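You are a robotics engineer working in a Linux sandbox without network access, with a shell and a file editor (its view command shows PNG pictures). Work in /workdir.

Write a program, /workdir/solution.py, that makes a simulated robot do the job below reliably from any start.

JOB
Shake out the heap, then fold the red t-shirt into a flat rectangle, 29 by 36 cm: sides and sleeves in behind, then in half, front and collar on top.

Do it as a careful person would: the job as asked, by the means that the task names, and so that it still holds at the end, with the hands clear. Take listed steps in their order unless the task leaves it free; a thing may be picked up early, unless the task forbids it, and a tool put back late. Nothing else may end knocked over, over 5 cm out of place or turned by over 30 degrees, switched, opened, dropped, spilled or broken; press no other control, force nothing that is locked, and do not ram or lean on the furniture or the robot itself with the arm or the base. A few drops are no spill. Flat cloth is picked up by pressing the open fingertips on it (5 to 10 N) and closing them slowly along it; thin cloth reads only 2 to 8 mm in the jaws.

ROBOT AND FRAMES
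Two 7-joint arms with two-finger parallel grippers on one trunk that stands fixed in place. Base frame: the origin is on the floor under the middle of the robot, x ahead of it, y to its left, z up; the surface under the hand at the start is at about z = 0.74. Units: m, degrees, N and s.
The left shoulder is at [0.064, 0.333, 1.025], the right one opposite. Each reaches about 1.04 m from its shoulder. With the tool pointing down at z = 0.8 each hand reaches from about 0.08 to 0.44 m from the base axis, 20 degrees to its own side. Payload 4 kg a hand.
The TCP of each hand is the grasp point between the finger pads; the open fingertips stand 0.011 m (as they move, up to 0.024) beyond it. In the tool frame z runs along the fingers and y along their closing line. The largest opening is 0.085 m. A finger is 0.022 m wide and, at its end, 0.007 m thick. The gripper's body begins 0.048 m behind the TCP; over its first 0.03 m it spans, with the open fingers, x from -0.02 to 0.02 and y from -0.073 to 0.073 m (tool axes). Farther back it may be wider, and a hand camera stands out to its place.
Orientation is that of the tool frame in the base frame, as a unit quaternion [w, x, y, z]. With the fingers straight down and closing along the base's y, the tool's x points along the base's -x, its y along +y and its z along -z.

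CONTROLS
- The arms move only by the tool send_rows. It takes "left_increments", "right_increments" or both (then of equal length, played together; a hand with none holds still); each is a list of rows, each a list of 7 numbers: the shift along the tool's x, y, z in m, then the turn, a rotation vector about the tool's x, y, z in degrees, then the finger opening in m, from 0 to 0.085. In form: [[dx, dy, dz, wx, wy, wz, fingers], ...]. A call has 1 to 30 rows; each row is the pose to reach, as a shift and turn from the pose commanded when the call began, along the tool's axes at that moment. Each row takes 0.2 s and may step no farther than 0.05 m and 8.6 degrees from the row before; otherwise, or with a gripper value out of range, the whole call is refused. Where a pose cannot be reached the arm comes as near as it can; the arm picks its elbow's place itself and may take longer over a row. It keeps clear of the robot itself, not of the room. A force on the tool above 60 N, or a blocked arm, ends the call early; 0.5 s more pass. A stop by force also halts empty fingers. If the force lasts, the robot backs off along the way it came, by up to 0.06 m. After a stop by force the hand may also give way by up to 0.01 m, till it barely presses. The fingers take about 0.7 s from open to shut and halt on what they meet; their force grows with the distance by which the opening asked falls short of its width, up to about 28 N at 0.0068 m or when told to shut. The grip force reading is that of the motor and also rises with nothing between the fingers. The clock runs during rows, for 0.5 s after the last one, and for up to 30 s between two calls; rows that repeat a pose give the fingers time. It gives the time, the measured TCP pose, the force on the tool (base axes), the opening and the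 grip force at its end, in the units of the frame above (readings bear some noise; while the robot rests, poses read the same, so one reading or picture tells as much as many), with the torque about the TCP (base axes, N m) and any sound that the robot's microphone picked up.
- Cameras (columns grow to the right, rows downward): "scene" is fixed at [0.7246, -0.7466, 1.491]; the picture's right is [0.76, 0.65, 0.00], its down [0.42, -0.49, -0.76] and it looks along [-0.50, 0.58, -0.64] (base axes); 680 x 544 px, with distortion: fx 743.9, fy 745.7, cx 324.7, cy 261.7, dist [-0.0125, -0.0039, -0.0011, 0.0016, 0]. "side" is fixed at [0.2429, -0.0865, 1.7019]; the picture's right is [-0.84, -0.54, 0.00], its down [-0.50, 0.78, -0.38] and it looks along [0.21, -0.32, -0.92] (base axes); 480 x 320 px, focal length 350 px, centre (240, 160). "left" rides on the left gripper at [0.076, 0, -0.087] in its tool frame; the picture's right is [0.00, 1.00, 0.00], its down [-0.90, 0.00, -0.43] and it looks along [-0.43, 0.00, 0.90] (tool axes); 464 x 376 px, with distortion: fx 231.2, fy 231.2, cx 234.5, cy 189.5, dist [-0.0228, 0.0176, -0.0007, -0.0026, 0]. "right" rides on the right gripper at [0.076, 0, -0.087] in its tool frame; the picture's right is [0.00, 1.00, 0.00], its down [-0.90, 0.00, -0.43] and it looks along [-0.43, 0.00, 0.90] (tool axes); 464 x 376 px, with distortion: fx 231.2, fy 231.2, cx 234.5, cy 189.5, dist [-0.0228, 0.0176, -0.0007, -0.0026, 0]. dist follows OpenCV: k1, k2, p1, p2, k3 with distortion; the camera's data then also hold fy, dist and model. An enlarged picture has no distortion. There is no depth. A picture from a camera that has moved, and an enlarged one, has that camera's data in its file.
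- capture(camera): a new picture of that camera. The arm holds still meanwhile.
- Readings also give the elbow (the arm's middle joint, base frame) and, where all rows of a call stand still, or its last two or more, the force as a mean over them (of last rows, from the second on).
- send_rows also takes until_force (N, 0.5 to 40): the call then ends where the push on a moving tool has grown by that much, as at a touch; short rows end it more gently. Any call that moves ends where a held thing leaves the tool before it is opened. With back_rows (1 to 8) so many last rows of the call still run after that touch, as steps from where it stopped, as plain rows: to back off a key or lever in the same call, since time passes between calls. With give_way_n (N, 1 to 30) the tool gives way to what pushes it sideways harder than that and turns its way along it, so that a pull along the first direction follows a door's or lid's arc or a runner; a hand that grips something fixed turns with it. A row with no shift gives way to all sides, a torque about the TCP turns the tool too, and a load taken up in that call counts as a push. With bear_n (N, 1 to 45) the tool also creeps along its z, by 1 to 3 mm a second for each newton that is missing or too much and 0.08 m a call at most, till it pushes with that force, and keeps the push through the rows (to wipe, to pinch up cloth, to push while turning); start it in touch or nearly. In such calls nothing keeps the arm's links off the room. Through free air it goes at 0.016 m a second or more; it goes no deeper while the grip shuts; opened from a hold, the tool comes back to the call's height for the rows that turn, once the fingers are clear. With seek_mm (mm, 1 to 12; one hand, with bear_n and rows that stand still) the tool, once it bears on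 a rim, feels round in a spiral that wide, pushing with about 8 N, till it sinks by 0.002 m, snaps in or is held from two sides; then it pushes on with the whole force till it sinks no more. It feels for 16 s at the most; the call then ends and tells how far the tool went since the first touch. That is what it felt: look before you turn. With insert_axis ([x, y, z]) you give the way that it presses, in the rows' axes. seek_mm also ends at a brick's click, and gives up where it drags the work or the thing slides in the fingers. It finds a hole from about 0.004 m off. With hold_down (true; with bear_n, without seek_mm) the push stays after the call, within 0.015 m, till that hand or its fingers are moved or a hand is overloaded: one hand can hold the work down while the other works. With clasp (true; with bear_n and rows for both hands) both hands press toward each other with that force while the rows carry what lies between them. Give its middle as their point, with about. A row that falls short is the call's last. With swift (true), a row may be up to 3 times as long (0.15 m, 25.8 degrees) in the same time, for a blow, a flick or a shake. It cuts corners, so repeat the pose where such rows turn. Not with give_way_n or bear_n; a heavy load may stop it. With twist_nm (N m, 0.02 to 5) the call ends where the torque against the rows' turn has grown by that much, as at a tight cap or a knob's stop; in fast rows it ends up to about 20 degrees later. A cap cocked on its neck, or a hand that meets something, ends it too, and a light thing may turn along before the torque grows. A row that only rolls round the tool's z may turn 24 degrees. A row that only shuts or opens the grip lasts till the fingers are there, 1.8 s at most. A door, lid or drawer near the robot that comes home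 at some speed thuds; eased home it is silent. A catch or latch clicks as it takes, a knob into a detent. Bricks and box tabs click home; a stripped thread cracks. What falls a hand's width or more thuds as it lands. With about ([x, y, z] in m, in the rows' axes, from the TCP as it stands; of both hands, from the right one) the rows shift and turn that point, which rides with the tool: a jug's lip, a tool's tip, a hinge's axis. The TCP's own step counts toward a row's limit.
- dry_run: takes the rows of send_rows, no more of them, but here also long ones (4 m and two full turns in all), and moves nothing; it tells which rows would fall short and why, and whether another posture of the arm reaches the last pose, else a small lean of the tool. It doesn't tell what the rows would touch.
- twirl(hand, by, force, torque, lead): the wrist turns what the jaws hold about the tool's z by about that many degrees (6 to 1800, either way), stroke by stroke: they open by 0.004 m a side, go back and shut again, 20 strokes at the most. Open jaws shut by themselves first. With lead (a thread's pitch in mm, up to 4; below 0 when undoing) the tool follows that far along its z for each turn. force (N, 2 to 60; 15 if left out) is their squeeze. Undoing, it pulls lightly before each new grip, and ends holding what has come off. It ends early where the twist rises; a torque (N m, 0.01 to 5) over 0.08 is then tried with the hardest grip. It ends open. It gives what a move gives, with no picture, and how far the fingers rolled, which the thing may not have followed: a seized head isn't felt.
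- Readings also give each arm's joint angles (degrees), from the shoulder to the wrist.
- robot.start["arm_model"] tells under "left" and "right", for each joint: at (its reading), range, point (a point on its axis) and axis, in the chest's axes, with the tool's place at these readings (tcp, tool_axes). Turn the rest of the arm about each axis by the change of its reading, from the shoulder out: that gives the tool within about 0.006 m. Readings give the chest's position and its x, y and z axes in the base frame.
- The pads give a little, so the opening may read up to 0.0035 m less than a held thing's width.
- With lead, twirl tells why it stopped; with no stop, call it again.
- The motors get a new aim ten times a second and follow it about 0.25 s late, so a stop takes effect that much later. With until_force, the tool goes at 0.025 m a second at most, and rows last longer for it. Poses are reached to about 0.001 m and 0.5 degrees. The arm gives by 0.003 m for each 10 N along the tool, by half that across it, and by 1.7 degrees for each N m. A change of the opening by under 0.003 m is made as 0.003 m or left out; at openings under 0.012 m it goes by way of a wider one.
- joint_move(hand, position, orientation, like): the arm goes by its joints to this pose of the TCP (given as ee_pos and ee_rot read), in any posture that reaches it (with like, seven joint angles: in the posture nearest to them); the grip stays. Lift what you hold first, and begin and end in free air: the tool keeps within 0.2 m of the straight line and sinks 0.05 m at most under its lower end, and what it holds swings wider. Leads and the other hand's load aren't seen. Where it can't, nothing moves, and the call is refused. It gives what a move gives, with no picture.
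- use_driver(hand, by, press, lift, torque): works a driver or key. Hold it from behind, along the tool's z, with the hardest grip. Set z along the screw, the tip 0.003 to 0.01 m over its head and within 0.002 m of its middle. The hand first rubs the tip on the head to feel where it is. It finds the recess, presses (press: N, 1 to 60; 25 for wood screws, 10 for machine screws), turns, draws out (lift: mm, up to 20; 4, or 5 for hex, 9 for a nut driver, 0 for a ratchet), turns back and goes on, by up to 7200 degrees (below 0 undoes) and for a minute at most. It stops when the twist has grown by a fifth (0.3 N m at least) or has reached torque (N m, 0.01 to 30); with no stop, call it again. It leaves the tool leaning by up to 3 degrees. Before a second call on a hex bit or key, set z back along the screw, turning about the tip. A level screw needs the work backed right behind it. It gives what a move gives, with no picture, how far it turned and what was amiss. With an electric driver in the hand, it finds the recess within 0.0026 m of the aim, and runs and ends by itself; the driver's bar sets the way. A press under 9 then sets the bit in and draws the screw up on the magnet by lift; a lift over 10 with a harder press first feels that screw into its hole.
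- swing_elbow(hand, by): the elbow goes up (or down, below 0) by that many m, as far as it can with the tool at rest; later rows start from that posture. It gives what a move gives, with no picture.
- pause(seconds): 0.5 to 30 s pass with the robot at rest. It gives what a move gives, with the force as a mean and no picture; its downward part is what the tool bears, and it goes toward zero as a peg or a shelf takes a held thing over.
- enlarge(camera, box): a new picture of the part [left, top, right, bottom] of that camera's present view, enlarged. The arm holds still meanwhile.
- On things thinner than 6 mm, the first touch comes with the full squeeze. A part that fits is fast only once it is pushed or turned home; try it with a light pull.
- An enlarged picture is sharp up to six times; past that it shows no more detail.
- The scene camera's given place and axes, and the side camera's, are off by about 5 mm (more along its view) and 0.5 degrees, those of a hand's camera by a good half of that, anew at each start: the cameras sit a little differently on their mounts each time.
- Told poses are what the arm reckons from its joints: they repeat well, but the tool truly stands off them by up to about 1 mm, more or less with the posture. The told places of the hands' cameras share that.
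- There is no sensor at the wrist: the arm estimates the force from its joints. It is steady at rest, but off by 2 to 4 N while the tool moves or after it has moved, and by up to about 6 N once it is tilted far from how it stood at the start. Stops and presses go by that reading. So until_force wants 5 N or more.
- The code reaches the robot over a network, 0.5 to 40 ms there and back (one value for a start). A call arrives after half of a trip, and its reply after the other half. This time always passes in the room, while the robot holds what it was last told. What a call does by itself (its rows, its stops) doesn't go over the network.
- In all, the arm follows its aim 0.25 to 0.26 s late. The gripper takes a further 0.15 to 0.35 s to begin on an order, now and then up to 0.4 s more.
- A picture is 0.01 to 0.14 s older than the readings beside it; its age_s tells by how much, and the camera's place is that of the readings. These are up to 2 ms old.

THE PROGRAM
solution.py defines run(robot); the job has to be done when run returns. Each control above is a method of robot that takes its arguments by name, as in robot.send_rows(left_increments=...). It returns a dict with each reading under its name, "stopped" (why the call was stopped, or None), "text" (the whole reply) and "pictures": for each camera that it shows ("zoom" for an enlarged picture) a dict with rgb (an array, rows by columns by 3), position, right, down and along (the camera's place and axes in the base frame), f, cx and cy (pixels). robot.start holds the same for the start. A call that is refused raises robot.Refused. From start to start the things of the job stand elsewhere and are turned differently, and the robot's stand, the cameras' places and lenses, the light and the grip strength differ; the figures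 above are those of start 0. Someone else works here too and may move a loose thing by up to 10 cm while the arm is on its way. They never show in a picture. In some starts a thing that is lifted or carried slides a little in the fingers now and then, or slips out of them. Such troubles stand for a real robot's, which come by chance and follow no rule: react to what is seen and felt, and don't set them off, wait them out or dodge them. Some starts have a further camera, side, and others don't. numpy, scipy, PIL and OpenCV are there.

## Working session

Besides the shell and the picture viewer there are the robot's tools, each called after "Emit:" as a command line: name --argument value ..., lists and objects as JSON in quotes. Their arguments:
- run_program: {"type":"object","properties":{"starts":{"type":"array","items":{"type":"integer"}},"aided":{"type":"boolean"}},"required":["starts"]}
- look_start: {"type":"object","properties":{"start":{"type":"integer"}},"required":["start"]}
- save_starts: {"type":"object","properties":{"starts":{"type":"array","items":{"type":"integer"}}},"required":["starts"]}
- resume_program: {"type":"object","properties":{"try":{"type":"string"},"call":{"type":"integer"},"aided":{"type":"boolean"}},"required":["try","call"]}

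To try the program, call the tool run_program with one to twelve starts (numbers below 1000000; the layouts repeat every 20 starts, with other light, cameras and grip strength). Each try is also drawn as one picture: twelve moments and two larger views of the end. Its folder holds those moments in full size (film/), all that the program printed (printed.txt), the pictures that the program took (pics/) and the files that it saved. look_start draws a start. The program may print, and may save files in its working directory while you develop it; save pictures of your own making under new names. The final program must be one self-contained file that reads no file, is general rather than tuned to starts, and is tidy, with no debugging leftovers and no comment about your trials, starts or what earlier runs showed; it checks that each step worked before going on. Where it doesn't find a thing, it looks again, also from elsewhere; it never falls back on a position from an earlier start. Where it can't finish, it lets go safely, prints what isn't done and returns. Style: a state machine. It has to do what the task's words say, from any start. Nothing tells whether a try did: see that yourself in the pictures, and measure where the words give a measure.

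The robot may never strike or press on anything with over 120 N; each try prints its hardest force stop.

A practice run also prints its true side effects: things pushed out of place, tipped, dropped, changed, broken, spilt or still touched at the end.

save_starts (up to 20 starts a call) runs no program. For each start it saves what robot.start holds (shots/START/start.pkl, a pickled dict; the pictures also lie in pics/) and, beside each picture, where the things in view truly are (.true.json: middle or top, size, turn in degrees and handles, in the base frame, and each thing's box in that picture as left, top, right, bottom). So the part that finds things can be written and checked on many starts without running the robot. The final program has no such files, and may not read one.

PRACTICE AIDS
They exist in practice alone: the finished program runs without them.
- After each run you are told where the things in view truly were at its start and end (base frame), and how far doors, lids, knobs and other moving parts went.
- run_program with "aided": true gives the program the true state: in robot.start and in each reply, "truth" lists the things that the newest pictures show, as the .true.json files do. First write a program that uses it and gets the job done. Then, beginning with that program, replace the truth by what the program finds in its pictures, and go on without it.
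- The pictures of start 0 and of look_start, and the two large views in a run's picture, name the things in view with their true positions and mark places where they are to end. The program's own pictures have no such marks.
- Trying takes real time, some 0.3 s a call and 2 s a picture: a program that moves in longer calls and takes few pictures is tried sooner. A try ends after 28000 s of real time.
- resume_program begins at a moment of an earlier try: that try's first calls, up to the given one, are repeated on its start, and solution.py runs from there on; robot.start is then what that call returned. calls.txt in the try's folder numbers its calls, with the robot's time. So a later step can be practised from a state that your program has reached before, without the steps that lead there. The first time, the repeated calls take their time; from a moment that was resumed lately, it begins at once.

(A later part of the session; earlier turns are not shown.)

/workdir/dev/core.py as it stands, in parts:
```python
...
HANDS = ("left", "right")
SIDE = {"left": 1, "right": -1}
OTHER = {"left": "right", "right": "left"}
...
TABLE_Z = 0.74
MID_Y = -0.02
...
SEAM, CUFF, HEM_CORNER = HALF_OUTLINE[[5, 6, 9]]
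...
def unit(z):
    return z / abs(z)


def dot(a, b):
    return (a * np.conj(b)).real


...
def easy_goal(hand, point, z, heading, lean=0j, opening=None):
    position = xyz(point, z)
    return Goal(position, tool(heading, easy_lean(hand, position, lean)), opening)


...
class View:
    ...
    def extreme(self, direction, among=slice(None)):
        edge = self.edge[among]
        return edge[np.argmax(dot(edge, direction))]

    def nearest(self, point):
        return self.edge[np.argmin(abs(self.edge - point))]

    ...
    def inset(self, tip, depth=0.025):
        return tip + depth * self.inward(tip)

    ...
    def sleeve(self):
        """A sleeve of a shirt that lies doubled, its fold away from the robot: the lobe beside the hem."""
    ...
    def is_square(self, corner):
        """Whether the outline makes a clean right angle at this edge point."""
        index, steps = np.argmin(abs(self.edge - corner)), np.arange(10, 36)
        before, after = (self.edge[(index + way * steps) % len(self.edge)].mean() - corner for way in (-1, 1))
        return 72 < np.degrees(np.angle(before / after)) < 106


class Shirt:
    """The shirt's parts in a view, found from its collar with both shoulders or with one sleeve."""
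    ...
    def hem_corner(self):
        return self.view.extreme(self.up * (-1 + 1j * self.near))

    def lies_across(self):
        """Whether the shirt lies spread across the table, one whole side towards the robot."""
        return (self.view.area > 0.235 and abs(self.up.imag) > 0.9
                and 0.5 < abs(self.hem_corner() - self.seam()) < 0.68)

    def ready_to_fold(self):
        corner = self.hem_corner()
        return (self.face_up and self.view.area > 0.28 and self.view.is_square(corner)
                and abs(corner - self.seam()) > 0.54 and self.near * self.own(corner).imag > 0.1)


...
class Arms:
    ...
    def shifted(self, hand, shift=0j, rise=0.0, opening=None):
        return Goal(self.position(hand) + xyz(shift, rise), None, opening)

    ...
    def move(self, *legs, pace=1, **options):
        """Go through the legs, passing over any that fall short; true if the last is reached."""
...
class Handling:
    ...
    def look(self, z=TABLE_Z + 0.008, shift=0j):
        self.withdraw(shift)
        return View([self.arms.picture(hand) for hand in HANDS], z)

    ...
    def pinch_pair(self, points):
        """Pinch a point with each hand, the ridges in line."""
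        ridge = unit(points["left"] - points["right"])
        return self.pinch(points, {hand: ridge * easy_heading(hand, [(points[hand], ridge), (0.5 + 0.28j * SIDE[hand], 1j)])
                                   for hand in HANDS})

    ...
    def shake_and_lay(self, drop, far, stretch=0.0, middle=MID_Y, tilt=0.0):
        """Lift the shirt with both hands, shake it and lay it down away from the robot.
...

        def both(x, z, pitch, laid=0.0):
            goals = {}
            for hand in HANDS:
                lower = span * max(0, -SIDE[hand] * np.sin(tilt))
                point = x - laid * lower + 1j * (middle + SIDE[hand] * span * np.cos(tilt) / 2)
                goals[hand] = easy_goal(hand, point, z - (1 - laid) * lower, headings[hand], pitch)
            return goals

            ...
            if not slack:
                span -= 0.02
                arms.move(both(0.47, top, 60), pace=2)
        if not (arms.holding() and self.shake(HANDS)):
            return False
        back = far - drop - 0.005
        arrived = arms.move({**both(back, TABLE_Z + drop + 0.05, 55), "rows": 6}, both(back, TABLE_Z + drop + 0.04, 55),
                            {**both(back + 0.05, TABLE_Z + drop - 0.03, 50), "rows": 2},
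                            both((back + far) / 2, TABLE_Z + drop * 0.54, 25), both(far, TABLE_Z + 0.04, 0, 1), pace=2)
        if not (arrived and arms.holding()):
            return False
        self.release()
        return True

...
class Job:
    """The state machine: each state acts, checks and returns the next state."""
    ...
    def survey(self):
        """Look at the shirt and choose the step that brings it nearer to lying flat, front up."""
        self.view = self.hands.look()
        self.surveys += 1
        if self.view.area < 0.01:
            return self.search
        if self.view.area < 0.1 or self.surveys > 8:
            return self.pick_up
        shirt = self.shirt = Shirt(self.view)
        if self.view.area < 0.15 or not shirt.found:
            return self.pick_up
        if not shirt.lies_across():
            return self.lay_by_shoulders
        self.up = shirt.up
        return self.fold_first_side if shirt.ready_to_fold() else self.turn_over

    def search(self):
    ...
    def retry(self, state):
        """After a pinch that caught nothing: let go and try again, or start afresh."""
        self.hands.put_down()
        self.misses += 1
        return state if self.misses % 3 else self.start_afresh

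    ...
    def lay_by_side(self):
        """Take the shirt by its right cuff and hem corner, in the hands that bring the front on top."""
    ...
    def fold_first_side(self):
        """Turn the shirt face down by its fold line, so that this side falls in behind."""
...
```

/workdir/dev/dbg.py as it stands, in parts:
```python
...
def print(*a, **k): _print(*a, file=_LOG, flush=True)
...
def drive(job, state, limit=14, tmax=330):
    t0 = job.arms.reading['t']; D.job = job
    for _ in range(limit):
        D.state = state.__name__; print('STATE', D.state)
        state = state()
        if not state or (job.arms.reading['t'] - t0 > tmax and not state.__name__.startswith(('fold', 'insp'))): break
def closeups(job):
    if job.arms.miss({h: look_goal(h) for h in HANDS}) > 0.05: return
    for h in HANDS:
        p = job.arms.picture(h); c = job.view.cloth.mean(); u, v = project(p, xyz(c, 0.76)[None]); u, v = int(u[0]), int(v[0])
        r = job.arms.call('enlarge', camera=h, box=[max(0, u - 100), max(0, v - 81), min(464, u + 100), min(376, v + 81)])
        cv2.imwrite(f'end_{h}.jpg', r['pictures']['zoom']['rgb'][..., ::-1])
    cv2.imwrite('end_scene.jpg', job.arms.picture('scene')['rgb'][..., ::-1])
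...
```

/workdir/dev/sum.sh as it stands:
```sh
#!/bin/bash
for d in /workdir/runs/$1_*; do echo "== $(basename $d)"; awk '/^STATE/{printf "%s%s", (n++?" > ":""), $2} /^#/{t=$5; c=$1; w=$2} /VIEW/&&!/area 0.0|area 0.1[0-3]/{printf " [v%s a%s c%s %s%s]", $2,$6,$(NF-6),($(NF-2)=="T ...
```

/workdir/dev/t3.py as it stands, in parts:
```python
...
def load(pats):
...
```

```bash
cd /workdir/dev; sed -n 355,578p core.py
```

```text
    def gap(self, hand):
        return self.reading[hand + "_opening"]

    def holding(self, hands=HANDS):
        return all(0.0008 < self.gap(hand) < 0.03 for hand in hands)

    def span(self):
        return np.linalg.norm(self.position("left") - self.position("right"))

    def shifted(self, hand, shift=0j, rise=0.0, opening=None):
        return Goal(self.position(hand) + xyz(shift, rise), None, opening)

    def picture(self, camera):
        return self.call("capture", camera=camera)["pictures"][camera]

    def rows(self, legs, step, turn):
        """For each row, the number of its leg and each hand's full goal."""
        now = {hand: Goal(self.position(hand), self.rotation(hand), self.opening[hand])
               for hand in HANDS if any(hand in leg for leg in legs)}
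        rows = []
        for number, leg in enumerate(legs):
            goals = {hand: Goal(*(old if new is None else new for old, new in zip(now[hand], leg.get(hand, Goal()))))
                     for hand in now}
            goals = {hand: goal._replace(position=np.clip(goal.position, *WORKSPACE)) for hand, goal in goals.items()}
            shifts = {hand: goals[hand].position - now[hand].position for hand in now}
            turns = {hand: (now[hand].rotation.inv() * goals[hand].rotation).as_rotvec() for hand in now}
            count = int(np.ceil(max(leg.get("rows", 1),
                                    *(np.linalg.norm(shift) / step for shift in shifts.values()),
                                    *(np.degrees(np.linalg.norm(by)) / turn for by in turns.values()))))
            for part in np.arange(1, count + 1) / count:
                rows.append((number, {hand: Goal(now[hand].position + part * shifts[hand],
                                                 now[hand].rotation * Rotation.from_rotvec(part * turns[hand]),
                                                 goals[hand].opening) for hand in now}))
            now = goals
        return rows

    def increments(self, rows):
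        arguments = {}
        for hand in rows[0][1]:
            back, start = self.rotation(hand).inv(), self.position(hand)
            arguments[hand + "_increments"] = [
                np.r_[back.apply(goals[hand].position - start),
                      (back * goals[hand].rotation).as_rotvec(degrees=True), goals[hand].opening].tolist()
                for _, goals in rows]
        return arguments

    def miss(self, goals):
        return max(np.linalg.norm(goal.position - self.position(hand)) for hand, goal in goals.items())

    def move(self, *legs, pace=1, **options):
        """Go through the legs, passing over any that fall short; true if the last is reached."""
        if pace > 1:
            options["swift"] = True
        legs = list(legs)
        while legs:
            rows = self.rows(legs, 0.045 * pace, 8 * pace)
            sent = rows[:30]
            reply = self.call("send_rows", **self.increments(sent), **options)
            arrived = self.miss(sent[-1][1]) < 0.025
            number, goals = sent[-1] if arrived else min(sent, key=lambda row: self.miss(row[1]))
            self.opening.update({hand: goal.opening for hand, goal in goals.items()})
            if reply["stopped"] or (arrived and len(rows) == len(sent)):
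                return arrived and not reply["stopped"]
            last = dict(rows)
            legs = [last[later] for later in range(number + (not arrived), len(legs))]
        return False

    def joint_move(self, hand, goal):
        try:
            self.call("joint_move", hand=hand, position=goal.position.tolist(),
                      orientation=np.roll(goal.rotation.as_quat(), 1).tolist(),
                      like=[0, -5, -25, 55, 12, 104, -22])
        except self.robot.Refused:
            return False
        return True

    def settle_elbow(self, hand):
        """Raise an elbow that has swung out sideways, which would wind the arm up."""
        if abs(self.reading[hand + "_joint angles"][2]) > 35:
            try:
                self.call("swing_elbow", hand=hand, by=0.3)
            except self.robot.Refused:
                pass

    def wound_up(self, hand):
        return (np.abs(self.reading[hand + "_joint angles"][::2]) > [65, 60, 100, 100]).any()


def look_goal(hand, shift=0j):
    heading = np.exp(-0.14j * SIDE[hand])
    return Goal(xyz(0.36 + 1j * (MID_Y + 0.16 * SIDE[hand]) + shift, 1.38), tool(heading, 30 * heading), WIDE)


def park_goal(hand):
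    return free_goal(hand, 0.25 + 0.68j * SIDE[hand], 1.2, 20, WIDE)


def easy_heading(hand, stations):
    """Which way the camera should face, +1 or -1 along the ridge, at (point, ridge) stations."""
    def worst_roll(sign):
        rolls = np.unwrap([np.angle(sign * ridge / outward(hand, point)) for point, ridge in stations])
        return np.abs(rolls).max()
    return min((1, -1), key=worst_roll)


def share_out(first, second):
    """Two points, given to the hands so that the arms do not cross."""
    def cost(left, right):
        a, b = SHOULDER["left"], SHOULDER["right"]
        crossed = (((b - a) / (left - a)).imag * ((right - a) / (left - a)).imag < 0
                   and ((a - b) / (right - b)).imag * ((left - b) / (right - b)).imag < 0)
        return crossed + abs(left - a) ** 2 + abs(right - b) ** 2
    return dict(zip(HANDS, min((first, second), (second, first), key=lambda pair: cost(*pair))))


def halfway_goal(hand, position):
    """A low place between the position and the look pose, in front of the shelf."""
    return xyz((flat(position) + flat(look_goal(hand).position)) / 2, max(position[2], TABLE_Z + 0.17))


class Handling:
    """What the hands do with cloth."""

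    def __init__(self, robot):
        self.arms = Arms(robot)

    def withdraw(self, shift=0j):
        """Bring the empty hands up over the table, their cameras looking down on it."""
        arms = self.arms
        goals = {hand: look_goal(hand, shift) for hand in HANDS}
        back = {hand: Goal(halfway_goal(hand, arms.position(hand))) for hand in HANDS}
        if not arms.move(back, goals, pace=2):
            for hand in HANDS:
                if arms.point(hand).real > SHELF_X:
                    arms.move({hand: Goal(halfway_goal(hand, arms.position(hand)))})
        for hand in HANDS:
            if arms.wound_up(hand) or arms.miss({hand: goals[hand]}) > 0.03:
                arms.joint_move(hand, goals[hand])

    def look(self, z=TABLE_Z + 0.008, shift=0j):
        self.withdraw(shift)
        return View([self.arms.picture(hand) for hand in HANDS], z)

    def pinch(self, points, headings, leans=None):
        """Press the open fingertips on the cloth and close them: a ridge along the heading."""
        arms, via, above, down = self.arms, {}, {}, {}
        if len(points) == 2 and abs(points["left"] - points["right"]) < 0.18:
            return False
        far = any(point.real > SHELF_X for point in points.values())
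        for hand, point in points.items():
            lean = easy_lean(hand, xyz(point, TABLE_Z + 0.05), leans[hand] if leans else 0j, 1j * headings[hand])
            rotation = tool(headings[hand], lean)
            position = xyz(point, TABLE_Z + 0.009) - rotation.apply([0, 0, FINGERTIP])
            via[hand] = Goal(halfway_goal(hand, position), rotation, PINCH)
            above[hand] = Goal(position + [0, 0, 0.06 if far else 0.12], rotation, PINCH)
            down[hand] = Goal(position)
        for hand in HANDS:
            if hand not in points and not arms.holding([hand]):
                via[hand] = above[hand] = park_goal(hand)
        if not arms.move(*[via] * far, above, {**down, "rows": 3}, pace=2):
            return False
        arms.move({**{hand: Goal() for hand in points}, "rows": 3},
                  {hand: Goal(opening=SHUT) for hand in points}, bear_n=7)
        if any(arms.gap(hand) > 0.014 for hand in points):
            arms.move({hand: Goal(opening=SHUT) for hand in points})
        return arms.holding(points)

    def pinch_tip(self, hand, view, tip):
        inward = view.inward(tip)
        heading = inward * easy_heading(hand, [(tip, inward)])
        return self.pinch({hand: view.inset(tip, 0.02)}, {hand: heading})

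    def pinch_pair(self, points):
        """Pinch a point with each hand, the ridges in line."""
        ridge = unit(points["left"] - points["right"])
        return self.pinch(points, {hand: ridge * easy_heading(hand, [(points[hand], ridge), (0.5 + 0.28j * SIDE[hand], 1j)])
                                   for hand in HANDS})

    def release(self, hands=HANDS, wipe=0j):
        """Let go, stroke the pinched edge flat along wipe and lift the fingers off."""
        arms = self.arms
        arms.move({hand: Goal(opening=0.035) for hand in hands})
        legs = [{hand: easy_goal(hand, arms.point(hand) + part * wipe, arms.position(hand)[2] + rise,
                                 arms.heading(hand), arms.lean(hand)) for hand in hands}
                for part, rise in ((1, 0), (1.2, 0.06))]
        arms.move({**legs[0], "rows": 2}, legs[1])

    def shake(self, hands):
        arms, high, low = self.arms, {}, {}
        for hand in hands:
            position, rotation = arms.position(hand), arms.rotation(hand)
            fingers = rotation.apply([0, 0, 1])
            axis = np.cross(fingers, [0, 0, -1])
            flick = Rotation.from_rotvec(20 * axis / np.linalg.norm(axis), degrees=True)
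            high[hand] = Goal(position, rotation)
            low[hand] = Goal(position + HAND_LENGTH * (flick.apply(fingers) - fingers), flick * rotation)
        arms.move(*[low, high] * 3, pace=3)
        return arms.holding(hands)

    def shake_and_trail(self, hand):
        """Hang the shirt from one hand, shake it and trail it along the table; the view of it."""
        arms, side, other = self.arms, SIDE[hand], OTHER[hand]
        start, end = (-0.40, 0.43) if hand == "left" else (0.28, -0.60)
        lifted = arms.move({hand: free_goal(hand, 0.47 + 1j * (arms.point(hand).imag / 2 - 0.05 * side), 1.2, 20),
                            other: park_goal(other)},
                           {hand: free_goal(hand, 0.45 - 0.16j * side, 1.64, 90)}, pace=2)
        if not (lifted and arms.holding([hand]) and self.shake([hand])):
            return None
        watch = 0.33 + 1j * (start + 0.15 * side)
        heading = np.sqrt(outward(other, watch))
        arrived = arms.move({hand: free_goal(hand, 0.47 + 1j * start, 1.53, 90)},
                            {hand: free_goal(hand, 0.47 + 1j * (start + 0.3 * side), 1.33, 55)},
                            {hand: free_goal(hand, 0.47 + 1j * end, TABLE_Z + 0.06),
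                             other: Goal(xyz(watch, 1.3), tool(heading, 30 * heading))}, pace=2)
        return View([arms.picture(other)]) if arrived and arms.holding([hand]) else None

    def shake_and_lay(self, drop, far, stretch=0.0, middle=MID_Y, tilt=0.0):
        """Lift the shirt with both hands, shake it and lay it down away from the robot.

        It hangs down by drop and its held edge ends at x = far. The hands first go apart by
        stretch, or until the cloth is tight.
        """
        arms = self.arms
        line = arms.point("left") - arms.point("right")
```

```bash
cd /workdir/dev; sed -n '/def survey/,/def search/p;/def lay_by_shoulders/,/def fold_second_side/p' core_016.py; sed -n '/def shake_and_lay/,/def carry_over/p' core_016.py
```

```text
    def survey(self):
        """Look at the shirt and choose the step that brings it nearer to lying flat, front up."""
        self.view = self.hands.look()
        self.surveys += 1
        if self.view.area < 0.01:
            return self.search
        if self.view.area < 0.1 or self.surveys > 8:
            return self.pick_up
        shirt = self.shirt = Shirt(self.view)
        if self.view.area < 0.15 or not shirt.found:
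            return self.lay_by_hem if self.surveys == 1 else self.pick_up
        if not shirt.lies_across():
            return self.lay_by_shoulders
        return self.fold_first_side if shirt.ready_to_fold() else self.turn_over

    def search(self):
    def lay_by_shoulders(self):
        """Hang the shirt by its shoulders and lay it down, which opens the hem."""
        shirt = self.shirt
        if not self.hands.pinch_pair(share_out(*(shirt.shoulder(0.19, side) - 0.022 * shirt.up for side in (1, -1)))):
            return self.retry(self.survey)
        if not self.hands.shake_and_lay(0.6, 0.85, middle=0.1):
            return self.recover
        self.seam = self.arms.point("right")
        return self.lay_by_side

    def lay_by_side(self):
        """Hang the shirt by its right edge and lay it across the table, front up, which opens a sleeve."""
        view = self.view = self.hands.look()
        if view.area < 0.18:
            return self.survey
        corner, seam = view.extreme(-1 - 1j), view.nearest(self.seam + 0.02)
        if not 0.48 < abs(seam - corner) < 0.68:
            return self.start_afresh
        return self.hold_and_lay(seam, corner, "left" if view.shows_print(view.cloth.mean() + 0.13) else "right")

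    def turn_over(self):
        shirt = self.shirt
        return self.hold_and_lay(shirt.seam(), shirt.hem_corner(), "left" if shirt.up.imag > 0 else "right")

    def hold_and_lay(self, seam, corner, seam_hand):
        if not self.hands.pinch_pair({seam_hand: seam + 0.022 * unit(corner - seam),
                                      OTHER[seam_hand]: corner + 0.025 * self.view.inward(corner)}):
            return self.retry(self.survey)
        return self.survey if self.hands.shake_and_lay(0.58, 0.84, 0.03) else self.recover

    def fold_first_side(self):
        """Turn the shirt face down by its fold line, so that this side falls in behind."""
        shirt, side = self.shirt, self.shirt.near
        top = shirt.shoulder(FOLDED_WIDTH / 2, side)
        hem = self.view.nearest(shirt.hem_corner() - 1j * side * shirt.up * (HEM_CORNER.imag - FOLDED_WIDTH / 2))
        along = unit(hem - top)
        self.up = 1j * np.sign(shirt.up.imag)
        if not self.hands.pinch_pair(share_out(top + 0.022 * along, hem - 0.032 * along)):
            return self.retry(self.survey)
        laid = self.hands.shake_and_lay(0.5, 0.735, 0.025, middle=0.0)
        return self.fold_second_side if laid else self.recover

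    def fold_second_side(self):
    def shake_and_lay(self, drop, far, stretch=0.0, middle=MID_Y):
        """Lift the shirt with both hands, shake it and lay it down away from the robot.

        It hangs down by drop and its held edge ends at x = far. The hands first go apart by
        stretch, or until the cloth is tight.
        """
        arms = self.arms
        line = arms.point("left") - arms.point("right")
        headings = {hand: 1j if dot(arms.heading(hand), line) > 0 else -1j for hand in HANDS}
        span, top = arms.span(), TABLE_Z + drop + 0.12

        def both(x, z, pitch):
            return {hand: easy_goal(hand, x + 1j * (middle + SIDE[hand] * span / 2), z, headings[hand], pitch)
                    for hand in HANDS}

        arms.move({hand: arms.shifted(hand, rise=0.05) for hand in HANDS}, both(0.5, 1.0, 10), pace=2)
        if not arms.holding():
            return False
        for hand in HANDS:
            arms.settle_elbow(hand)
        if not (arms.move(both(0.47, top, 60), pace=2) and arms.holding()):
            return False
        if stretch > 0:
            slack = arms.move({hand: arms.shifted(hand, 0.5j * SIDE[hand] * stretch) for hand in HANDS}, until_force=5)
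            span = arms.span()
            if not slack:
                span -= 0.02
                arms.move(both(0.47, top, 60), pace=2)
        if not (arms.holding() and self.shake(HANDS)):
            return False
        back = far - drop - 0.005
        arrived = arms.move({**both(back, TABLE_Z + drop + 0.05, 55), "rows": 6}, both(back, TABLE_Z + drop + 0.04, 55),
                            {**both(back + 0.05, TABLE_Z + drop - 0.03, 50), "rows": 2},
                            both((back + far) / 2, TABLE_Z + drop * 0.54, 25), both(far, TABLE_Z + 0.04, 0), pace=2)
        if not (arrived and arms.holding()):
            return False
        self.release()
        return True

    def carry_over(self, targets, arch, height, wipe):
```

```bash
cd /workdir; ls runs | tail -14; d=$(ls -d runs/016_* | head -1); ls $d | head -30; cat $d/printed.txt | head; ls shots | head -3; python3 - <<'E'
import json,glob
f=glob.glob('/workdir/shots/0/pics/*scene.true.json')
print(json.dumps(json.load(open(f[0])))[:2500])
E
bash dev/sum.sh 016
```

```text
017_start56
017_start57
018_start62
018_start63
018_start64
018_start66
018_start67
018_start68
018_start69
018_start70
018_start71
018_start72
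018_start76
018_start77
calls.txt
end_left.jpg
end_right.jpg
end_scene.jpg
film
film.png
log.txt
pics
printed.txt
snap_001_left_survey.pkl
snap_002_right_survey.pkl
snap_003_right_shake_out.pkl
snap_004_left_shake_out.pkl
snap_005_left_shake_out.pkl
snap_006_left_survey.pkl
snap_007_right_survey.pkl
snap_008_left_lay_by_side.pkl
snap_009_right_lay_by_side.pkl
snap_010_left_survey.pkl
snap_011_right_survey.pkl
snap_012_left_fold_second_side.pkl
snap_013_right_fold_second_side.pkl
snap_014_left_fold_in_half.pkl
snap_015_right_fold_in_half.pkl
snap_016_left_inspect.pkl
snap_017_right_inspect.pkl
snap_018_left_inspect.pkl
snap_019_left_zoom.pkl
snap_020_right_inspect.pkl
snap_021_right_zoom.pkl
0
1
10
{"time_s": 0.0, "things": [{"name": "red work t-shirt", "centre": [0.445, -0.25, 0.782], "corners": [[0.34, -0.186, 0.761], [0.374, -0.39, 0.743], [0.567, -0.312, 0.745], [0.509, -0.162, 0.794]], "top_z": 0.871, "own_corners": [[0.333, -0.259, 0.743], [0.462, -0.227, 0.741], [0.352, -0.373, 0.741], [0.373, -0.188, 0.741]], "lies_open": 0.13, "neck": [0.571, -0.281, 0.743], "box": [293, 323, 520, 531]}]}
== 016_start32
begin > sv > pick_up > rope > rope > tips !SLIP(#22 shake_and_lay/se5 (left) > recover > rope > tips !short(#35 shake_and_lay/se17) !short(#36 shake_and_lay/se10) > sv [v5 a0.207 c0.24 ] > shoulders > side [v6 a0.288 c0.71 F] > sv [v7 a0.320 c0.81 FH] > fold_first_side > fold_second_side [v8 a0.267 c0.64 H] > fold_in_half [v9 a0.180 c1.16 ] > inspect t270.4
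== 016_start33
begin > sv > pick_up > rope > rope !SLIP(#17 shake/se6 (right) > recover > sv > pick_up > rope > rope > tips > sv [v6 a0.232 c0.28 F] > shoulders > side [v7 a0.284 c0.87 ] > sv [v8 a0.284 c0.64 FH] > fold_first_side > fold_second_side [v9 a0.256 c0.79 H] > fold_in_half [v10 a0.175 c1.17 ] > fold_in_half [v11 a0.175 c1.19 ] > inspect t302.1
== 016_start34
begin > sv > pick_up > rope > rope > tips > sv [v4 a0.218 c0.71 ] > shoulders > side [v5 a0.277 c0.94 F] > sv [v6 a0.263 c0.78 FH] > turn_over > sv [v7 a0.273 c0.41 H] > turn_over > sv [v8 a0.280 c0.38 FH] > fold_first_side > fold_second_side [v9 a0.259 c0.53 H] > fold_in_half [v10 a0.185 c1.20 ] > inspect t288.9
== 016_start37
begin > sv > pick_up > rope > rope > rope > rope > tips > sv [v6 a0.184 c1.18 ] > hem > sv [v7 a0.195 c0.99 ] > shoulders > side [v8 a0.166 c0.64 ] > sv [v9 a0.166 c0.63 ] > shoulders > side [v10 a0.142 c1.13 ] > sv [v11 a0.142 c1.13 ] > pick_up > rope > rope t281.6
== 016_start38
begin > sv > pick_up > rope > rope > rope > tips > sv [v5 a0.179 c1.26 ] > hem > sv [v6 a0.205 c1.16 F] > pick_up > rope > rope > tips > sv [v9 a0.210 c0.88 F] > shoulders > side [v10 a0.283 c1.00 ] t277.5
== 016_start39
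begin > sv > pick_up > rope > rope > rope > tips > sv [v5 a0.189 c1.12 ] > hem > pick_up > rope > rope > tips > sv [v8 a0.166 c0.84 ] > shoulders > side > sv > pick_up > rope > tips t272.2
== 016_start40
begin > sv > pick_up > rope > rope !SLIP(#17 shake/se6 (right) > recover > sv > pick_up > rope > tips > sv [v5 a0.217 c0.29 F] > shoulders > side [v6 a0.283 c1.08 ] > sv [v7 a0.264 c0.83 FH] > turn_over !short(#74 shake_and_lay/se18) !short(#75 shake_and_lay/se12) !short(#76 shake_and_lay/se11) > sv [v8 a0.260 c1.10 ] > pick_up > rope > tips > sv [v10 a0.215 c0.30 F] t275.2
== 016_start41
begin > sv > pick_up > rope > rope > tips > sv [v4 a0.159 c0.60 ] > shoulders > sv [v5 a0.157 c0.49 ] > shoulders > side [v6 a0.240 c1.13 F] > sv [v7 a0.280 c0.85 F] > shoulders > side [v8 a0.222 c1.15 ] > sv [v9 a0.210 c0.87 F] > shoulders > side [v10 a0.225 c0.99 ] !short(#106 pinch/se12) !short(#109 shake_and_lay/se7) t297.5
== 016_start42
begin > sv > pick_up > rope > rope > tips > sv [v4 a0.217 c0.35 ] > shoulders > side [v5 a0.264 c1.06 ] > sv [v6 a0.277 c0.55 FH] > turn_over > sv [v7 a0.298 c0.38 H] > turn_over > sv [v8 a0.290 c0.40 FH] > fold_first_side > fold_second_side [v9 a0.257 c0.45 H] > fold_in_half [v10 a0.176 c1.16 ] > inspect t297.0
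== 016_start43
begin > sv > pick_up > rope > rope > rope > tips > sv [v5 a0.186 c0.67 ] > shoulders > side [v6 a0.271 c1.24 FH] > sv [v7 a0.294 c0.41 FH] > fold_first_side > fold_second_side [v8 a0.270 c0.56 H] > fold_in_half [v9 a0.183 c1.16 ] > inspect t252.5
== 016_start44
begin > sv > pick_up > rope > rope > tips > sv [v4 a0.214 c0.41 F] > shoulders > side [v5 a0.262 c1.00 ] > sv [v6 a0.295 c0.81 FH] > fold_first_side > fold_second_side [v7 a0.265 c0.72 H] > fold_in_half [v8 a0.178 c1.08 ] > inspect t246.5
== 016_start45
begin > sv > pick_up > rope > rope > rope > rope > tips > sv [v6 a0.192 c1.22 ] > hem > sv [v7 a0.285 c0.85 ] > shoulders > side [v8 a0.231 c1.20 ] > sv [v9 a0.276 c0.41 FH] > turn_over > sv [v10 a0.296 c0.48 H] > turn_over t295.6
```

```bash
cd /workdir; cat runs/01[4-8]_*/log.txt | awk '/TRUTH/{for(i=1;i<=NF;i++) if($i=="open") o=$(i+1)} /VIEW/{if($6>0.26) print $6,o}' | sort -n | awk '{printf "%s:%s ", $1,$2}'; echo; bash dev/sum.sh 017; bash dev/sum.sh 018
```

```text
0.261:0.75 0.261:0.76 0.261:0.77 0.261:0.77 0.262:0.3 0.262:0.76 0.262:0.76 0.262:0.76 0.263:0.74 0.263:0.76 0.263:0.76 0.263:0.76 0.263:0.77 0.264:0.3 0.264:0.3 0.264:0.77 0.264:0.78 0.265:0.3 0.265:0.76 0.265:0.76 0.265:0.77 0.265:0.78 0.266:0.76 0.266:0.77 0.267:0.3 0.267:0.76 0.267:0.76 0.267:0.77 0.267:0.77 0.267:0.77 0.267:0.77 0.267:0.79 0.269:0.3 0.269:0.3 0.269:0.76 0.270:0.77 0.270:0.79 0.271:0.78 0.272:0.3 0.272:0.3 0.272:0.78 0.272:0.79 0.272:0.79 0.272:0.8 0.273:0.79 0.273:0.8 0.274:0.79 0.274:0.79 0.274:0.79 0.275:0.3 0.275:0.3 0.275:0.3 0.275:0.3 0.275:0.3 0.276:0.79 0.276:0.81 0.276:0.81 0.277:0.3 0.277:0.3 0.277:0.8 0.277:0.81 0.278:0.79 0.278:0.81 0.279:0.82 0.280:0.3 0.280:0.8 0.280:0.8 0.280:0.81 0.280:0.81 0.281:0.3 0.281:0.8 0.281:0.81 0.281:0.82 0.281:0.82 0.281:0.82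 0.282:0.8 0.282:0.81 0.282:0.82 0.283:0.3 0.283:0.8 0.283:0.8 0.283:0.81 0.283:0.81 0.283:0.82 0.284:0.3 0.284:0.81 0.284:0.82 0.284:0.83 0.285:0.3 0.285:0.3 0.285:0.3 0.285:0.83 0.286:0.83 0.287:0.3 0.288:0.3 0.288:0.3 0.288:0.81 0.288:0.84 0.290:0.83 0.290:0.85 0.290:0.85 0.290:0.86 0.291:0.3 0.291:0.84 0.292:0.3 0.294:0.3 0.294:0.86 0.295:0.3 0.295:0.86 0.296:0.86 0.296:0.86 0.297:0.85 0.297:0.86 0.297:0.87 0.298:0.3 0.298:0.87 0.298:0.87 0.300:0.87 0.301:0.87 0.301:0.87 0.301:0.88 0.301:0.88 0.302:0.86 0.302:0.87 0.302:0.88 0.302:0.88 0.302:0.88 0.303:0.87 0.303:0.89 0.304:0.88 0.304:0.88 0.304:0.89 0.305:0.88 0.305:0.91 0.306:0.88 0.306:0.89 0.309:0.89 0.310:0.88 0.310:0.88 0.311:0.9 0.312:0.9 0.312:0.9 0.313:0.9 0.314:0.91 0.317:0.93 0.320:0.89 0.320:0.91 0.320:0.93 0.323:0.93 0.326:0.95 
== 017_start46
begin > sv > pick_up > rope > rope > tips > sv [v4 a0.228 c0.25 ] > shoulders > side [v5 a0.282 c1.14 F] > check_spread [v6 a0.297 c0.60 FH] > turn_over > check_spread [v7 a0.267 c0.74 ] > turn_over !FORCE(#75 pinch/se11) !short(#75 pinch/se11) !short(#75 pinch/se11) > sv [v8 a0.267 c0.73 ] > shoulders > side [v9 a0.283 c1.24 F] t262.4
== 017_start47
begin > sv > pick_up > rope > rope > tips > sv [v4 a0.211 c0.66 ] > shoulders > side [v5 a0.281 c0.79 F] > check_spread [v6 a0.301 c0.76 FH] > turn_over > check_spread [v7 a0.296 c0.57 H] > turn_over > check_spread [v8 a0.303 c0.31 FH] > turn_over > check_spread [v9 a0.281 c0.53 ] > turn_over !FORCE(#96 pinch/se11) !short(#96 pinch/se11) !short(#96 pinch/se11) t259.6
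== 017_start48
begin > sv > pick_up > rope > rope [v3 a0.142 c1.08 ] > tips > sv [v4 a0.223 c0.45 ] > shoulders > side [v5 a0.274 c1.21 F] > check_spread [v6 a0.326 c0.66 FH] > fold_first_side > fold_second_side [v7 a0.261 c0.48 H] > fold_in_half [v8 a0.181 c1.28 ] > inspect > start_afresh > sv > pick_up > rope t271.0
== 017_start49
begin > sv > pick_up > rope > rope > tips > sv [v4 a0.213 c0.72 ] > shoulders > side [v5 a0.274 c1.23 F] !SLIP(#46 pinch/se4 (left) > check_spread [v6 a0.317 c0.78 FH] > fold_first_side > fold_second_side [v7 a0.259 c0.43 H] > fold_in_half [v8 a0.179 c1.12 ] > inspect t226.4
== 017_start50
begin > sv > pick_up > start_afresh > sv > pick_up > rope > rope > rope > tips > sv > pick_up > rope > tips > sv [v8 a0.156 c0.88 F] > pick_up > rope > rope > tips > sv [v11 a0.191 c1.31 ] t255.3
== 017_start51
begin > sv > pick_up > rope > rope > rope > tips > sv [v5 a0.185 c0.42 F] > shoulders > side [v6 a0.253 c1.18 ] > check_spread [v7 a0.291 c0.94 F] > turn_over > check_spread [v8 a0.305 c0.36 H] > turn_over > check_spread [v9 a0.283 c0.75 FH] > turn_over t274.9
== 017_start52
begin > sv > pick_up > rope > rope > rope > tips > sv [v5 a0.216 c0.35 ] > shoulders > side [v6 a0.278 c1.11 FH] > check_spread [v7 a0.310 c0.70 FH] > fold_first_side > fold_second_side [v8 a0.254 c0.36 H] > fold_in_half [v9 a0.185 c1.25 ] > inspect t260.5
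== 017_start53
begin > sv > pick_up > rope > rope [v3 a0.149 c0.92 F] > tips > sv [v4 a0.217 c0.50 ] > shoulders > side [v5 a0.274 c0.93 F] > check_spread [v6 a0.273 c0.97 F] > turn_over > check_spread [v7 a0.298 c0.76 H] > turn_over > check_spread [v8 a0.281 c0.32 FH] > turn_over > check_spread [v9 a0.267 c0.30 ] > turn_over t272.9
== 017_start54
begin > sv > pick_up > rope > rope > tips > sv [v4 a0.223 c0.29 ] > shoulders > side [v5 a0.280 c1.02 F] > check_spread [v6 a0.313 c0.49 FH] > turn_over > check_spread [v7 a0.283 c0.53 ] > turn_over > check_spread [v8 a0.323 c0.33 FH] > fold_first_side > fold_second_side [v9 a0.257 c0.51 H] > fold_in_half [v10 a0.182 c1.23 ] > inspect t300.9
== 017_start55
begin > sv > pick_up > rope > rope > rope > rope [v5 a0.161 c0.85 ] > tips > sv [v6 a0.214 c0.40 ] > shoulders > side [v7 a0.282 c0.96 FH] > check_spread [v8 a0.286 c1.21 FH] > turn_over > check_spread [v9 a0.297 c0.59 H] > turn_over > check_spread [v10 a0.309 c0.22 FH] > fold_first_side > fold_second_side [v11 a0.228 c0.42 ] t284.5
== 017_start56
begin > sv > pick_up > rope > rope > rope > rope [v5 a0.144 c0.97 ] > tips > sv [v6 a0.171 c1.26 F] > pick_up > rope !SLIP(#53 shake_and_trail/se12 (left) > recover > sv > pick_up > rope > rope > tips > sv [v10 a0.183 c0.73 F] > shoulders > side [v11 a0.263 c1.20 H] t288.1
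== 017_start57
begin > sv > pick_up > rope > rope > tips > sv > pick_up > rope > rope !short(#45 shake_and_trail/se12) > recover !short(#46 put_down/se9) !short(#48 release/se4) > sv > pick_up > rope > rope > tips > sv [v9 a0.171 c0.75 ] > shoulders > side [v10 a0.193 c1.04 F] t281.5
== 018_start62
begin > sv > pick_up > rope > rope > tips > sv [v4 a0.215 c0.29 ] > shoulders > side [v5 a0.266 c1.13 F] > check_spread [v6 a0.251 c1.30 ] > turn_over > check_spread [v7 a0.272 c0.73 H] > turn_over > check_spread [v8 a0.278 c1.15 FH] > turn_over > check_spread [v9 a0.279 c0.81 H] > turn_over t287.2
== 018_start63
begin > sv > pick_up > rope > rope > tips > sv [v4 a0.212 c0.32 ] > shoulders > side [v5 a0.269 c1.09 F] > check_spread [v6 a0.272 c1.18 FH] > turn_over > check_spread [v7 a0.310 c0.73 H] > turn_over > check_spread [v8 a0.302 c0.90 FH] > fold_first_side > fold_second_side [v9 a0.238 c0.58 H] > sv [v10 a0.238 c0.59 H] > turn_over t281.8
== 018_start64
begin > sv > pick_up > rope > rope > tips > sv [v4 a0.210 c0.41 ] > shoulders > side [v5 a0.265 c1.08 F] > check_spread [v6 a0.267 c0.83 F] > turn_over > check_spread [v7 a0.306 c0.80 H] > turn_over > check_spread [v8 a0.300 c1.09 F] > turn_over > check_spread [v9 a0.304 c0.72 H] > turn_over t280.4
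== 018_start66
begin > sv > pick_up > rope > rope > tips > sv [v4 a0.233 c0.39 ] > shoulders > side [v5 a0.282 c1.22 FH] > check_spread [v6 a0.320 c0.62 FH] > turn_over > check_spread [v7 a0.312 c0.70 H] > turn_over > check_spread [v8 a0.303 c0.59 FH] > fold_first_side > fold_second_side [v9 a0.238 c0.61 H] > sv [v10 a0.238 c0.61 H] > turn_over t284.2
== 018_start67
begin > sv > pick_up > rope > rope > tips > sv [v4 a0.209 c0.91 ] > shoulders > side [v5 a0.267 c1.13 F] > check_spread [v6 a0.290 c0.28 FH] > turn_over > check_spread [v7 a0.305 c0.97 ] > turn_over > check_spread [v8 a0.302 c0.95 FH] > fold_first_side > fold_second_side [v9 a0.249 c0.78 H] > fold_in_half [v10 a0.174 c1.15 ] > inspect t306.0
== 018_start68
begin > sv > pick_up > rope > rope > tips > sv [v4 a0.153 c0.79 ] > pick_up > rope > tips > sv [v6 a0.170 c0.95 ] > pick_up > rope > tips > sv [v8 a0.210 c0.62 ] > shoulders > side [v9 a0.281 c0.97 F] > check_spread [v10 a0.302 c0.98 FH] > fold_first_side > fold_second_side [v11 a0.239 c0.57 H] t301.0
== 018_start69
begin > sv > pick_up > rope > rope > tips > sv [v4 a0.217 c0.42 ] > shoulders > side [v5 a0.272 c1.10 F] > check_spread [v6 a0.312 c0.62 FH] > turn_over > check_spread [v7 a0.301 c0.97 ] > turn_over > check_spread [v8 a0.311 c0.34 FH] > fold_first_side > fold_second_side [v9 a0.252 c0.59 H] > fold_in_half [v10 a0.181 c1.08 ] > inspect t294.5
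== 018_start70
begin > sv > pick_up > rope > rope > tips > sv [v4 a0.225 c0.22 F] > shoulders > side [v5 a0.266 c1.03 ] > check_spread [v6 a0.265 c1.08 FH] > turn_over > check_spread [v7 a0.314 c0.50 H] > turn_over > check_spread [v8 a0.290 c0.96 F] > turn_over > check_spread [v9 a0.284 c0.50 ] > turn_over t287.0
== 018_start71
begin > sv > pick_up > rope > rope > tips !SLIP(#22 shake_and_lay/se5 (left) > recover > rope > tips !short(#36 shake_and_lay/se17) !short(#37 shake_and_lay/se10) > sv > pick_up > rope > rope > tips > sv [v8 a0.196 c0.51 ] > shoulders > side [v9 a0.265 c1.19 F] > check_spread [v10 a0.256 c0.56 F] t276.1
== 018_start72
begin > sv > pick_up > rope > rope > tips > sv [v4 a0.218 c0.33 ] > shoulders > side [v5 a0.288 c0.99 F] > check_spread [v6 a0.276 c0.93 FH] > turn_over > check_spread [v7 a0.290 c0.99 H] > turn_over > check_spread [v8 a0.301 c0.85 FH] > fold_first_side > fold_second_side [v9 a0.261 c0.48 H] > fold_in_half [v10 a0.179 c1.22 ] > inspect t303.1
== 018_start76
begin > sv > pick_up > start_afresh > sv > pick_up > rope > rope > tips > sv [v5 a0.198 c0.39 F] > shoulders > side [v6 a0.272 c1.09 ] > check_spread [v7 a0.254 c0.94 F] > turn_over > check_spread [v8 a0.304 c0.93 H] > turn_over > check_spread [v9 a0.302 c0.92 FH] > fold_first_side > fold_second_side [v10 a0.252 c0.55 H] > fold_in_half [v11 a0.176 c1.12 ] > inspect t321.5
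== 018_start77
begin > sv > pick_up > rope > tips !SLIP(#16 shake_and_lay/se4 (left) > recover > rope > rope > rope > rope > rope > tips > sv [v8 a0.200 c1.46 ] > pick_up > rope > tips > sv [v10 a0.221 c0.39 F] > shoulders > side [v11 a0.256 c1.15 ] t304.4
```

```bash
cd /workdir; cat runs/01[4-8]_*/log.txt | awk '/^STATE/{s=$2} /TRUTH/{for(i=1;i<=NF;i++) if($i=="open") o=$(i+1)} /VIEW/{if($6>0.25) print s, $(NF-2), (o==0.3?"0.3":"other")}' | sort | uniq -c
```

```text
     21 check_spread False other
     33 check_spread True other
      6 fold_second_side False 0.3
     18 fold_second_side False other
      4 lay_by_side False 0.3
     13 lay_by_side False other
      8 lay_by_side True 0.3
     23 lay_by_side True other
      4 survey False 0.3
     11 survey False other
     11 survey True 0.3
     17 survey True other
```

```bash
cd /workdir; for f in runs/01[4-8]_*/log.txt; do awk -v f=$(basename $(dirname $f)) '/^STATE/{s=$2} /TRUTH/{for(i=1;i<=NF;i++) if($i=="open") o=$(i+1); t=$NF} /VIEW/{if($6>0.25 && o==0.3) print f, s, $2,$6, t}' $f; done | awk '{printf "%s | ", $0}'; echo; grep -h TRUTH runs/014_*/log.txt | head -12
```

```text
   TRUTH [[0.333, -0.259, 0.743], [0.462, -0.227, 0.741], [0.352, -0.374, 0.741], [0.373, -0.188, 0.741]] neck [0.57, -0.281, 0.743] open 0.13 top 0.871
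   TRUTH [[0.457, 0.25, 0.742], [0.401, 0.077, 0.742], [0.508, 0.026, 0.746], [0.459, 0.271, 0.741]] neck [0.521, 0.225, 0.75] open 0.2 top 0.824
   TRUTH [[0.483, 0.135, 0.742], [0.502, -0.092, 0.779], [0.471, -0.588, 0.778], [0.565, 0.054, 0.762]] neck [0.403, -0.266, 0.742] open 0.36 top 0.794
   TRUTH [[0.762, 0.409, 0.749], [0.533, 0.054, 0.742], [0.771, -0.383, 0.745], [0.311, 0.093, 0.747]] neck [0.471, -0.244, 0.745] open 0.64 top 0.766
   TRUTH [[0.278, 0.357, 0.742], [0.288, -0.112, 0.742], [0.76, -0.175, 0.741], [0.722, 0.338, 0.741]] neck [0.833, 0.092, 0.747] open 0.8 top 0.799
   TRUTH [[0.411, -0.338, 0.742], [0.869, -0.335, 0.742], [0.77, 0.205, 0.741], [0.3, 0.202, 0.747]] neck [0.661, 0.326, 0.742] open 0.91 top 0.767
   TRUTH [[0.676, -0.336, 0.757], [0.384, -0.308, 0.742], [0.282, 0.229, 0.742], [0.546, 0.203, 0.751]] neck [0.643, 0.342, 0.742] open 0.75 top 0.766
   TRUTH [[0.659, -0.335, 0.757], [0.511, -0.308, 0.763], [0.659, 0.214, 0.763], [0.536, 0.199, 0.748]] neck [0.634, 0.336, 0.742] open 0.53 top 0.777
   TRUTH [[0.659, -0.335, 0.757], [0.511, -0.308, 0.763], [0.659, 0.214, 0.763], [0.536, 0.199, 0.748]] neck [0.634, 0.336, 0.742] open 0.53 top 0.777
   TRUTH [[0.498, -0.255, 0.743], [0.381, -0.108, 0.75], [0.561, 0.294, 0.742], [0.552, 0.033, 0.741]] neck [0.473, 0.361, 0.742] open 0.27 top 0.797
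   TRUTH [[0.492, -0.616, 0.785], [0.545, -0.256, 0.776], [0.455, 0.012, 0.741], [0.457, -0.054, 0.774]] neck [0.437, 0.088, 0.769] open 0.31 top 0.791
   TRUTH [[0.769, -0.426, 0.75], [0.361, -0.171, 0.742], [0.486, 0.327, 0.743], [0.538, 0.038, 0.741]] neck [0.779, 0.302, 0.742] open 0.63 top 0.766
```

```bash
cd /workdir/dev; cp core.py core_018.py; python3 - <<'E'
s=open('core.py').read()
def rep(a,b):
    global s
    assert s.count(a)==1,(s.count(a),a)
    s=s.replace(a,b)
rep("def shake_and_lay(self, drop, far, stretch=0.0, middle=MID_Y, tilt=0.0):","def shake_and_lay(self, drop, far, stretch=0.0, middle=MID_Y):")
a=s.index("        def both(x, z, pitch, laid=0.0):"); b=s.index("        arms.move({hand: arms.shifted(hand, rise=0.05)")
s=s[:a]+'''        def both(x, z, pitch):
            return {hand: easy_goal(hand, x + 1j * (middle + SIDE[hand] * span / 2), z, headings[hand], pitch)
                    for hand in HANDS}

'''+s[b:]
rep("both(far, TABLE_Z + 0.04, 0, 1), pace=2)","both(far, TABLE_Z + 0.04, 0), pace=2)")
a=s.index("    def lay_by_side(self):"); b=s.index("    def fold_first_side(self):")
s=s[:a]+'''    def lay_by_side(self):
        """Hang the shirt by its right edge and lay it across the table, which opens a sleeve."""
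        view = self.view = self.hands.look()
        if view.area < 0.18:
            return self.survey
        corner, seam = view.extreme(-1 - 1j), view.nearest(self.seam + 0.02)
        if not 0.48 < abs(seam - corner) < 0.68:
            return self.start_afresh
        self.up = 1j
        return self.lay_across(seam + 0.022 * unit(corner - seam), corner, 0.58, 0.84, 0.03)

    def turn_by_seam(self):
        """Turn the shirt over by its near shoulder seam and hem corner, which smooths the hem."""
        seam, corner = self.shirt.seam(), self.shirt.hem_corner()
        self.up = 1j * np.sign(self.shirt.up.imag)
        return self.lay_across(seam + 0.022 * unit(corner - seam), corner, 0.58, 0.84, 0.03)

    def turn_by_cuff(self):
        """Turn the shirt over by its near cuff and hem corner, which draws out the shoulders and the collar."""
        view = self.view
        cuff = view.extreme(-1 + 0.3 * self.up, view.edge.real > 0.235)
        below = dot(cuff - view.edge, self.up) > 0.25
        if not below.any():
            return self.pick_up
        corner = view.extreme(-1 - self.up, below)
        stretch = abs(CUFF - HEM_CORNER) + 0.015 - abs(cuff - corner)
        return self.lay_across(view.inset(cuff, 0.02), corner, 0.68, 0.91, stretch)

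    def lay_across(self, top, corner, drop, far, stretch):
        """Pinch the top and the hem corner of one side, shake the shirt and lay it with its collar towards up."""
        hand = "left" if self.up.imag > 0 else "right"
        if not self.hands.pinch_pair({hand: top, OTHER[hand]: self.view.inset(corner)}):
            return self.retry(self.survey)
        return self.check_spread if self.hands.shake_and_lay(drop, far, stretch) else self.recover

    def check_spread(self):
        """Fold a shirt that lies open with its front up; else choose how to lay it once more."""
        view = self.view = self.hands.look()
        self.surveys += 1
        if view.area < 0.24 or self.surveys > 8:
            return self.survey
        shirt = self.shirt = Shirt(view)
        if not (shirt.found and dot(shirt.up, self.up) > 0.85):
            return self.turn_by_cuff
        if shirt.ready_to_fold():
            return self.fold_first_side
        if shirt.face_up and shirt.misfit > 0.8:
            return self.turn_by_cuff
        return self.turn_by_seam if shirt.lies_across() else self.lay_by_shoulders

'''+s[b:]
rep('''        self.up = shirt.up
        return self.fold_first_side if shirt.ready_to_fold() else self.turn_over
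''','''        return self.fold_first_side if shirt.ready_to_fold() else self.turn_by_seam
''')
rep('''        return (self.face_up and self.view.area > 0.28 and self.view.is_square(corner)
''','''        return (self.face_up and self.view.area > 0.278 and self.lies_across() and self.view.is_square(corner)
''')
open('core.py','w').write(s)
E
cat > x1.py <<'E'
def run(robot):
    job = Job(robot)
    drive(job, job.begin, 120, 520); print(job.report); closeups(job)
E
cat core.py dbg.py x1.py > ../solution.py; cat t5.py | head -60; python3 -m pyflakes core.py; awk 'length>120' core.py | wc -l
```

```text
import sys; sys.path.insert(0,'/workdir/dev')
from fake import *
m=load(); m.Job.GRIP,m.Job.INSET,m.Job.HEIGHT=0.1,0.014,0.025
r=Fake(pics('014_start23',range(1,17)))
j=m.Job(r); m.drive(j,j.begin,15,400); print(j.report)
1
python3.13: No module named pyflakes
```

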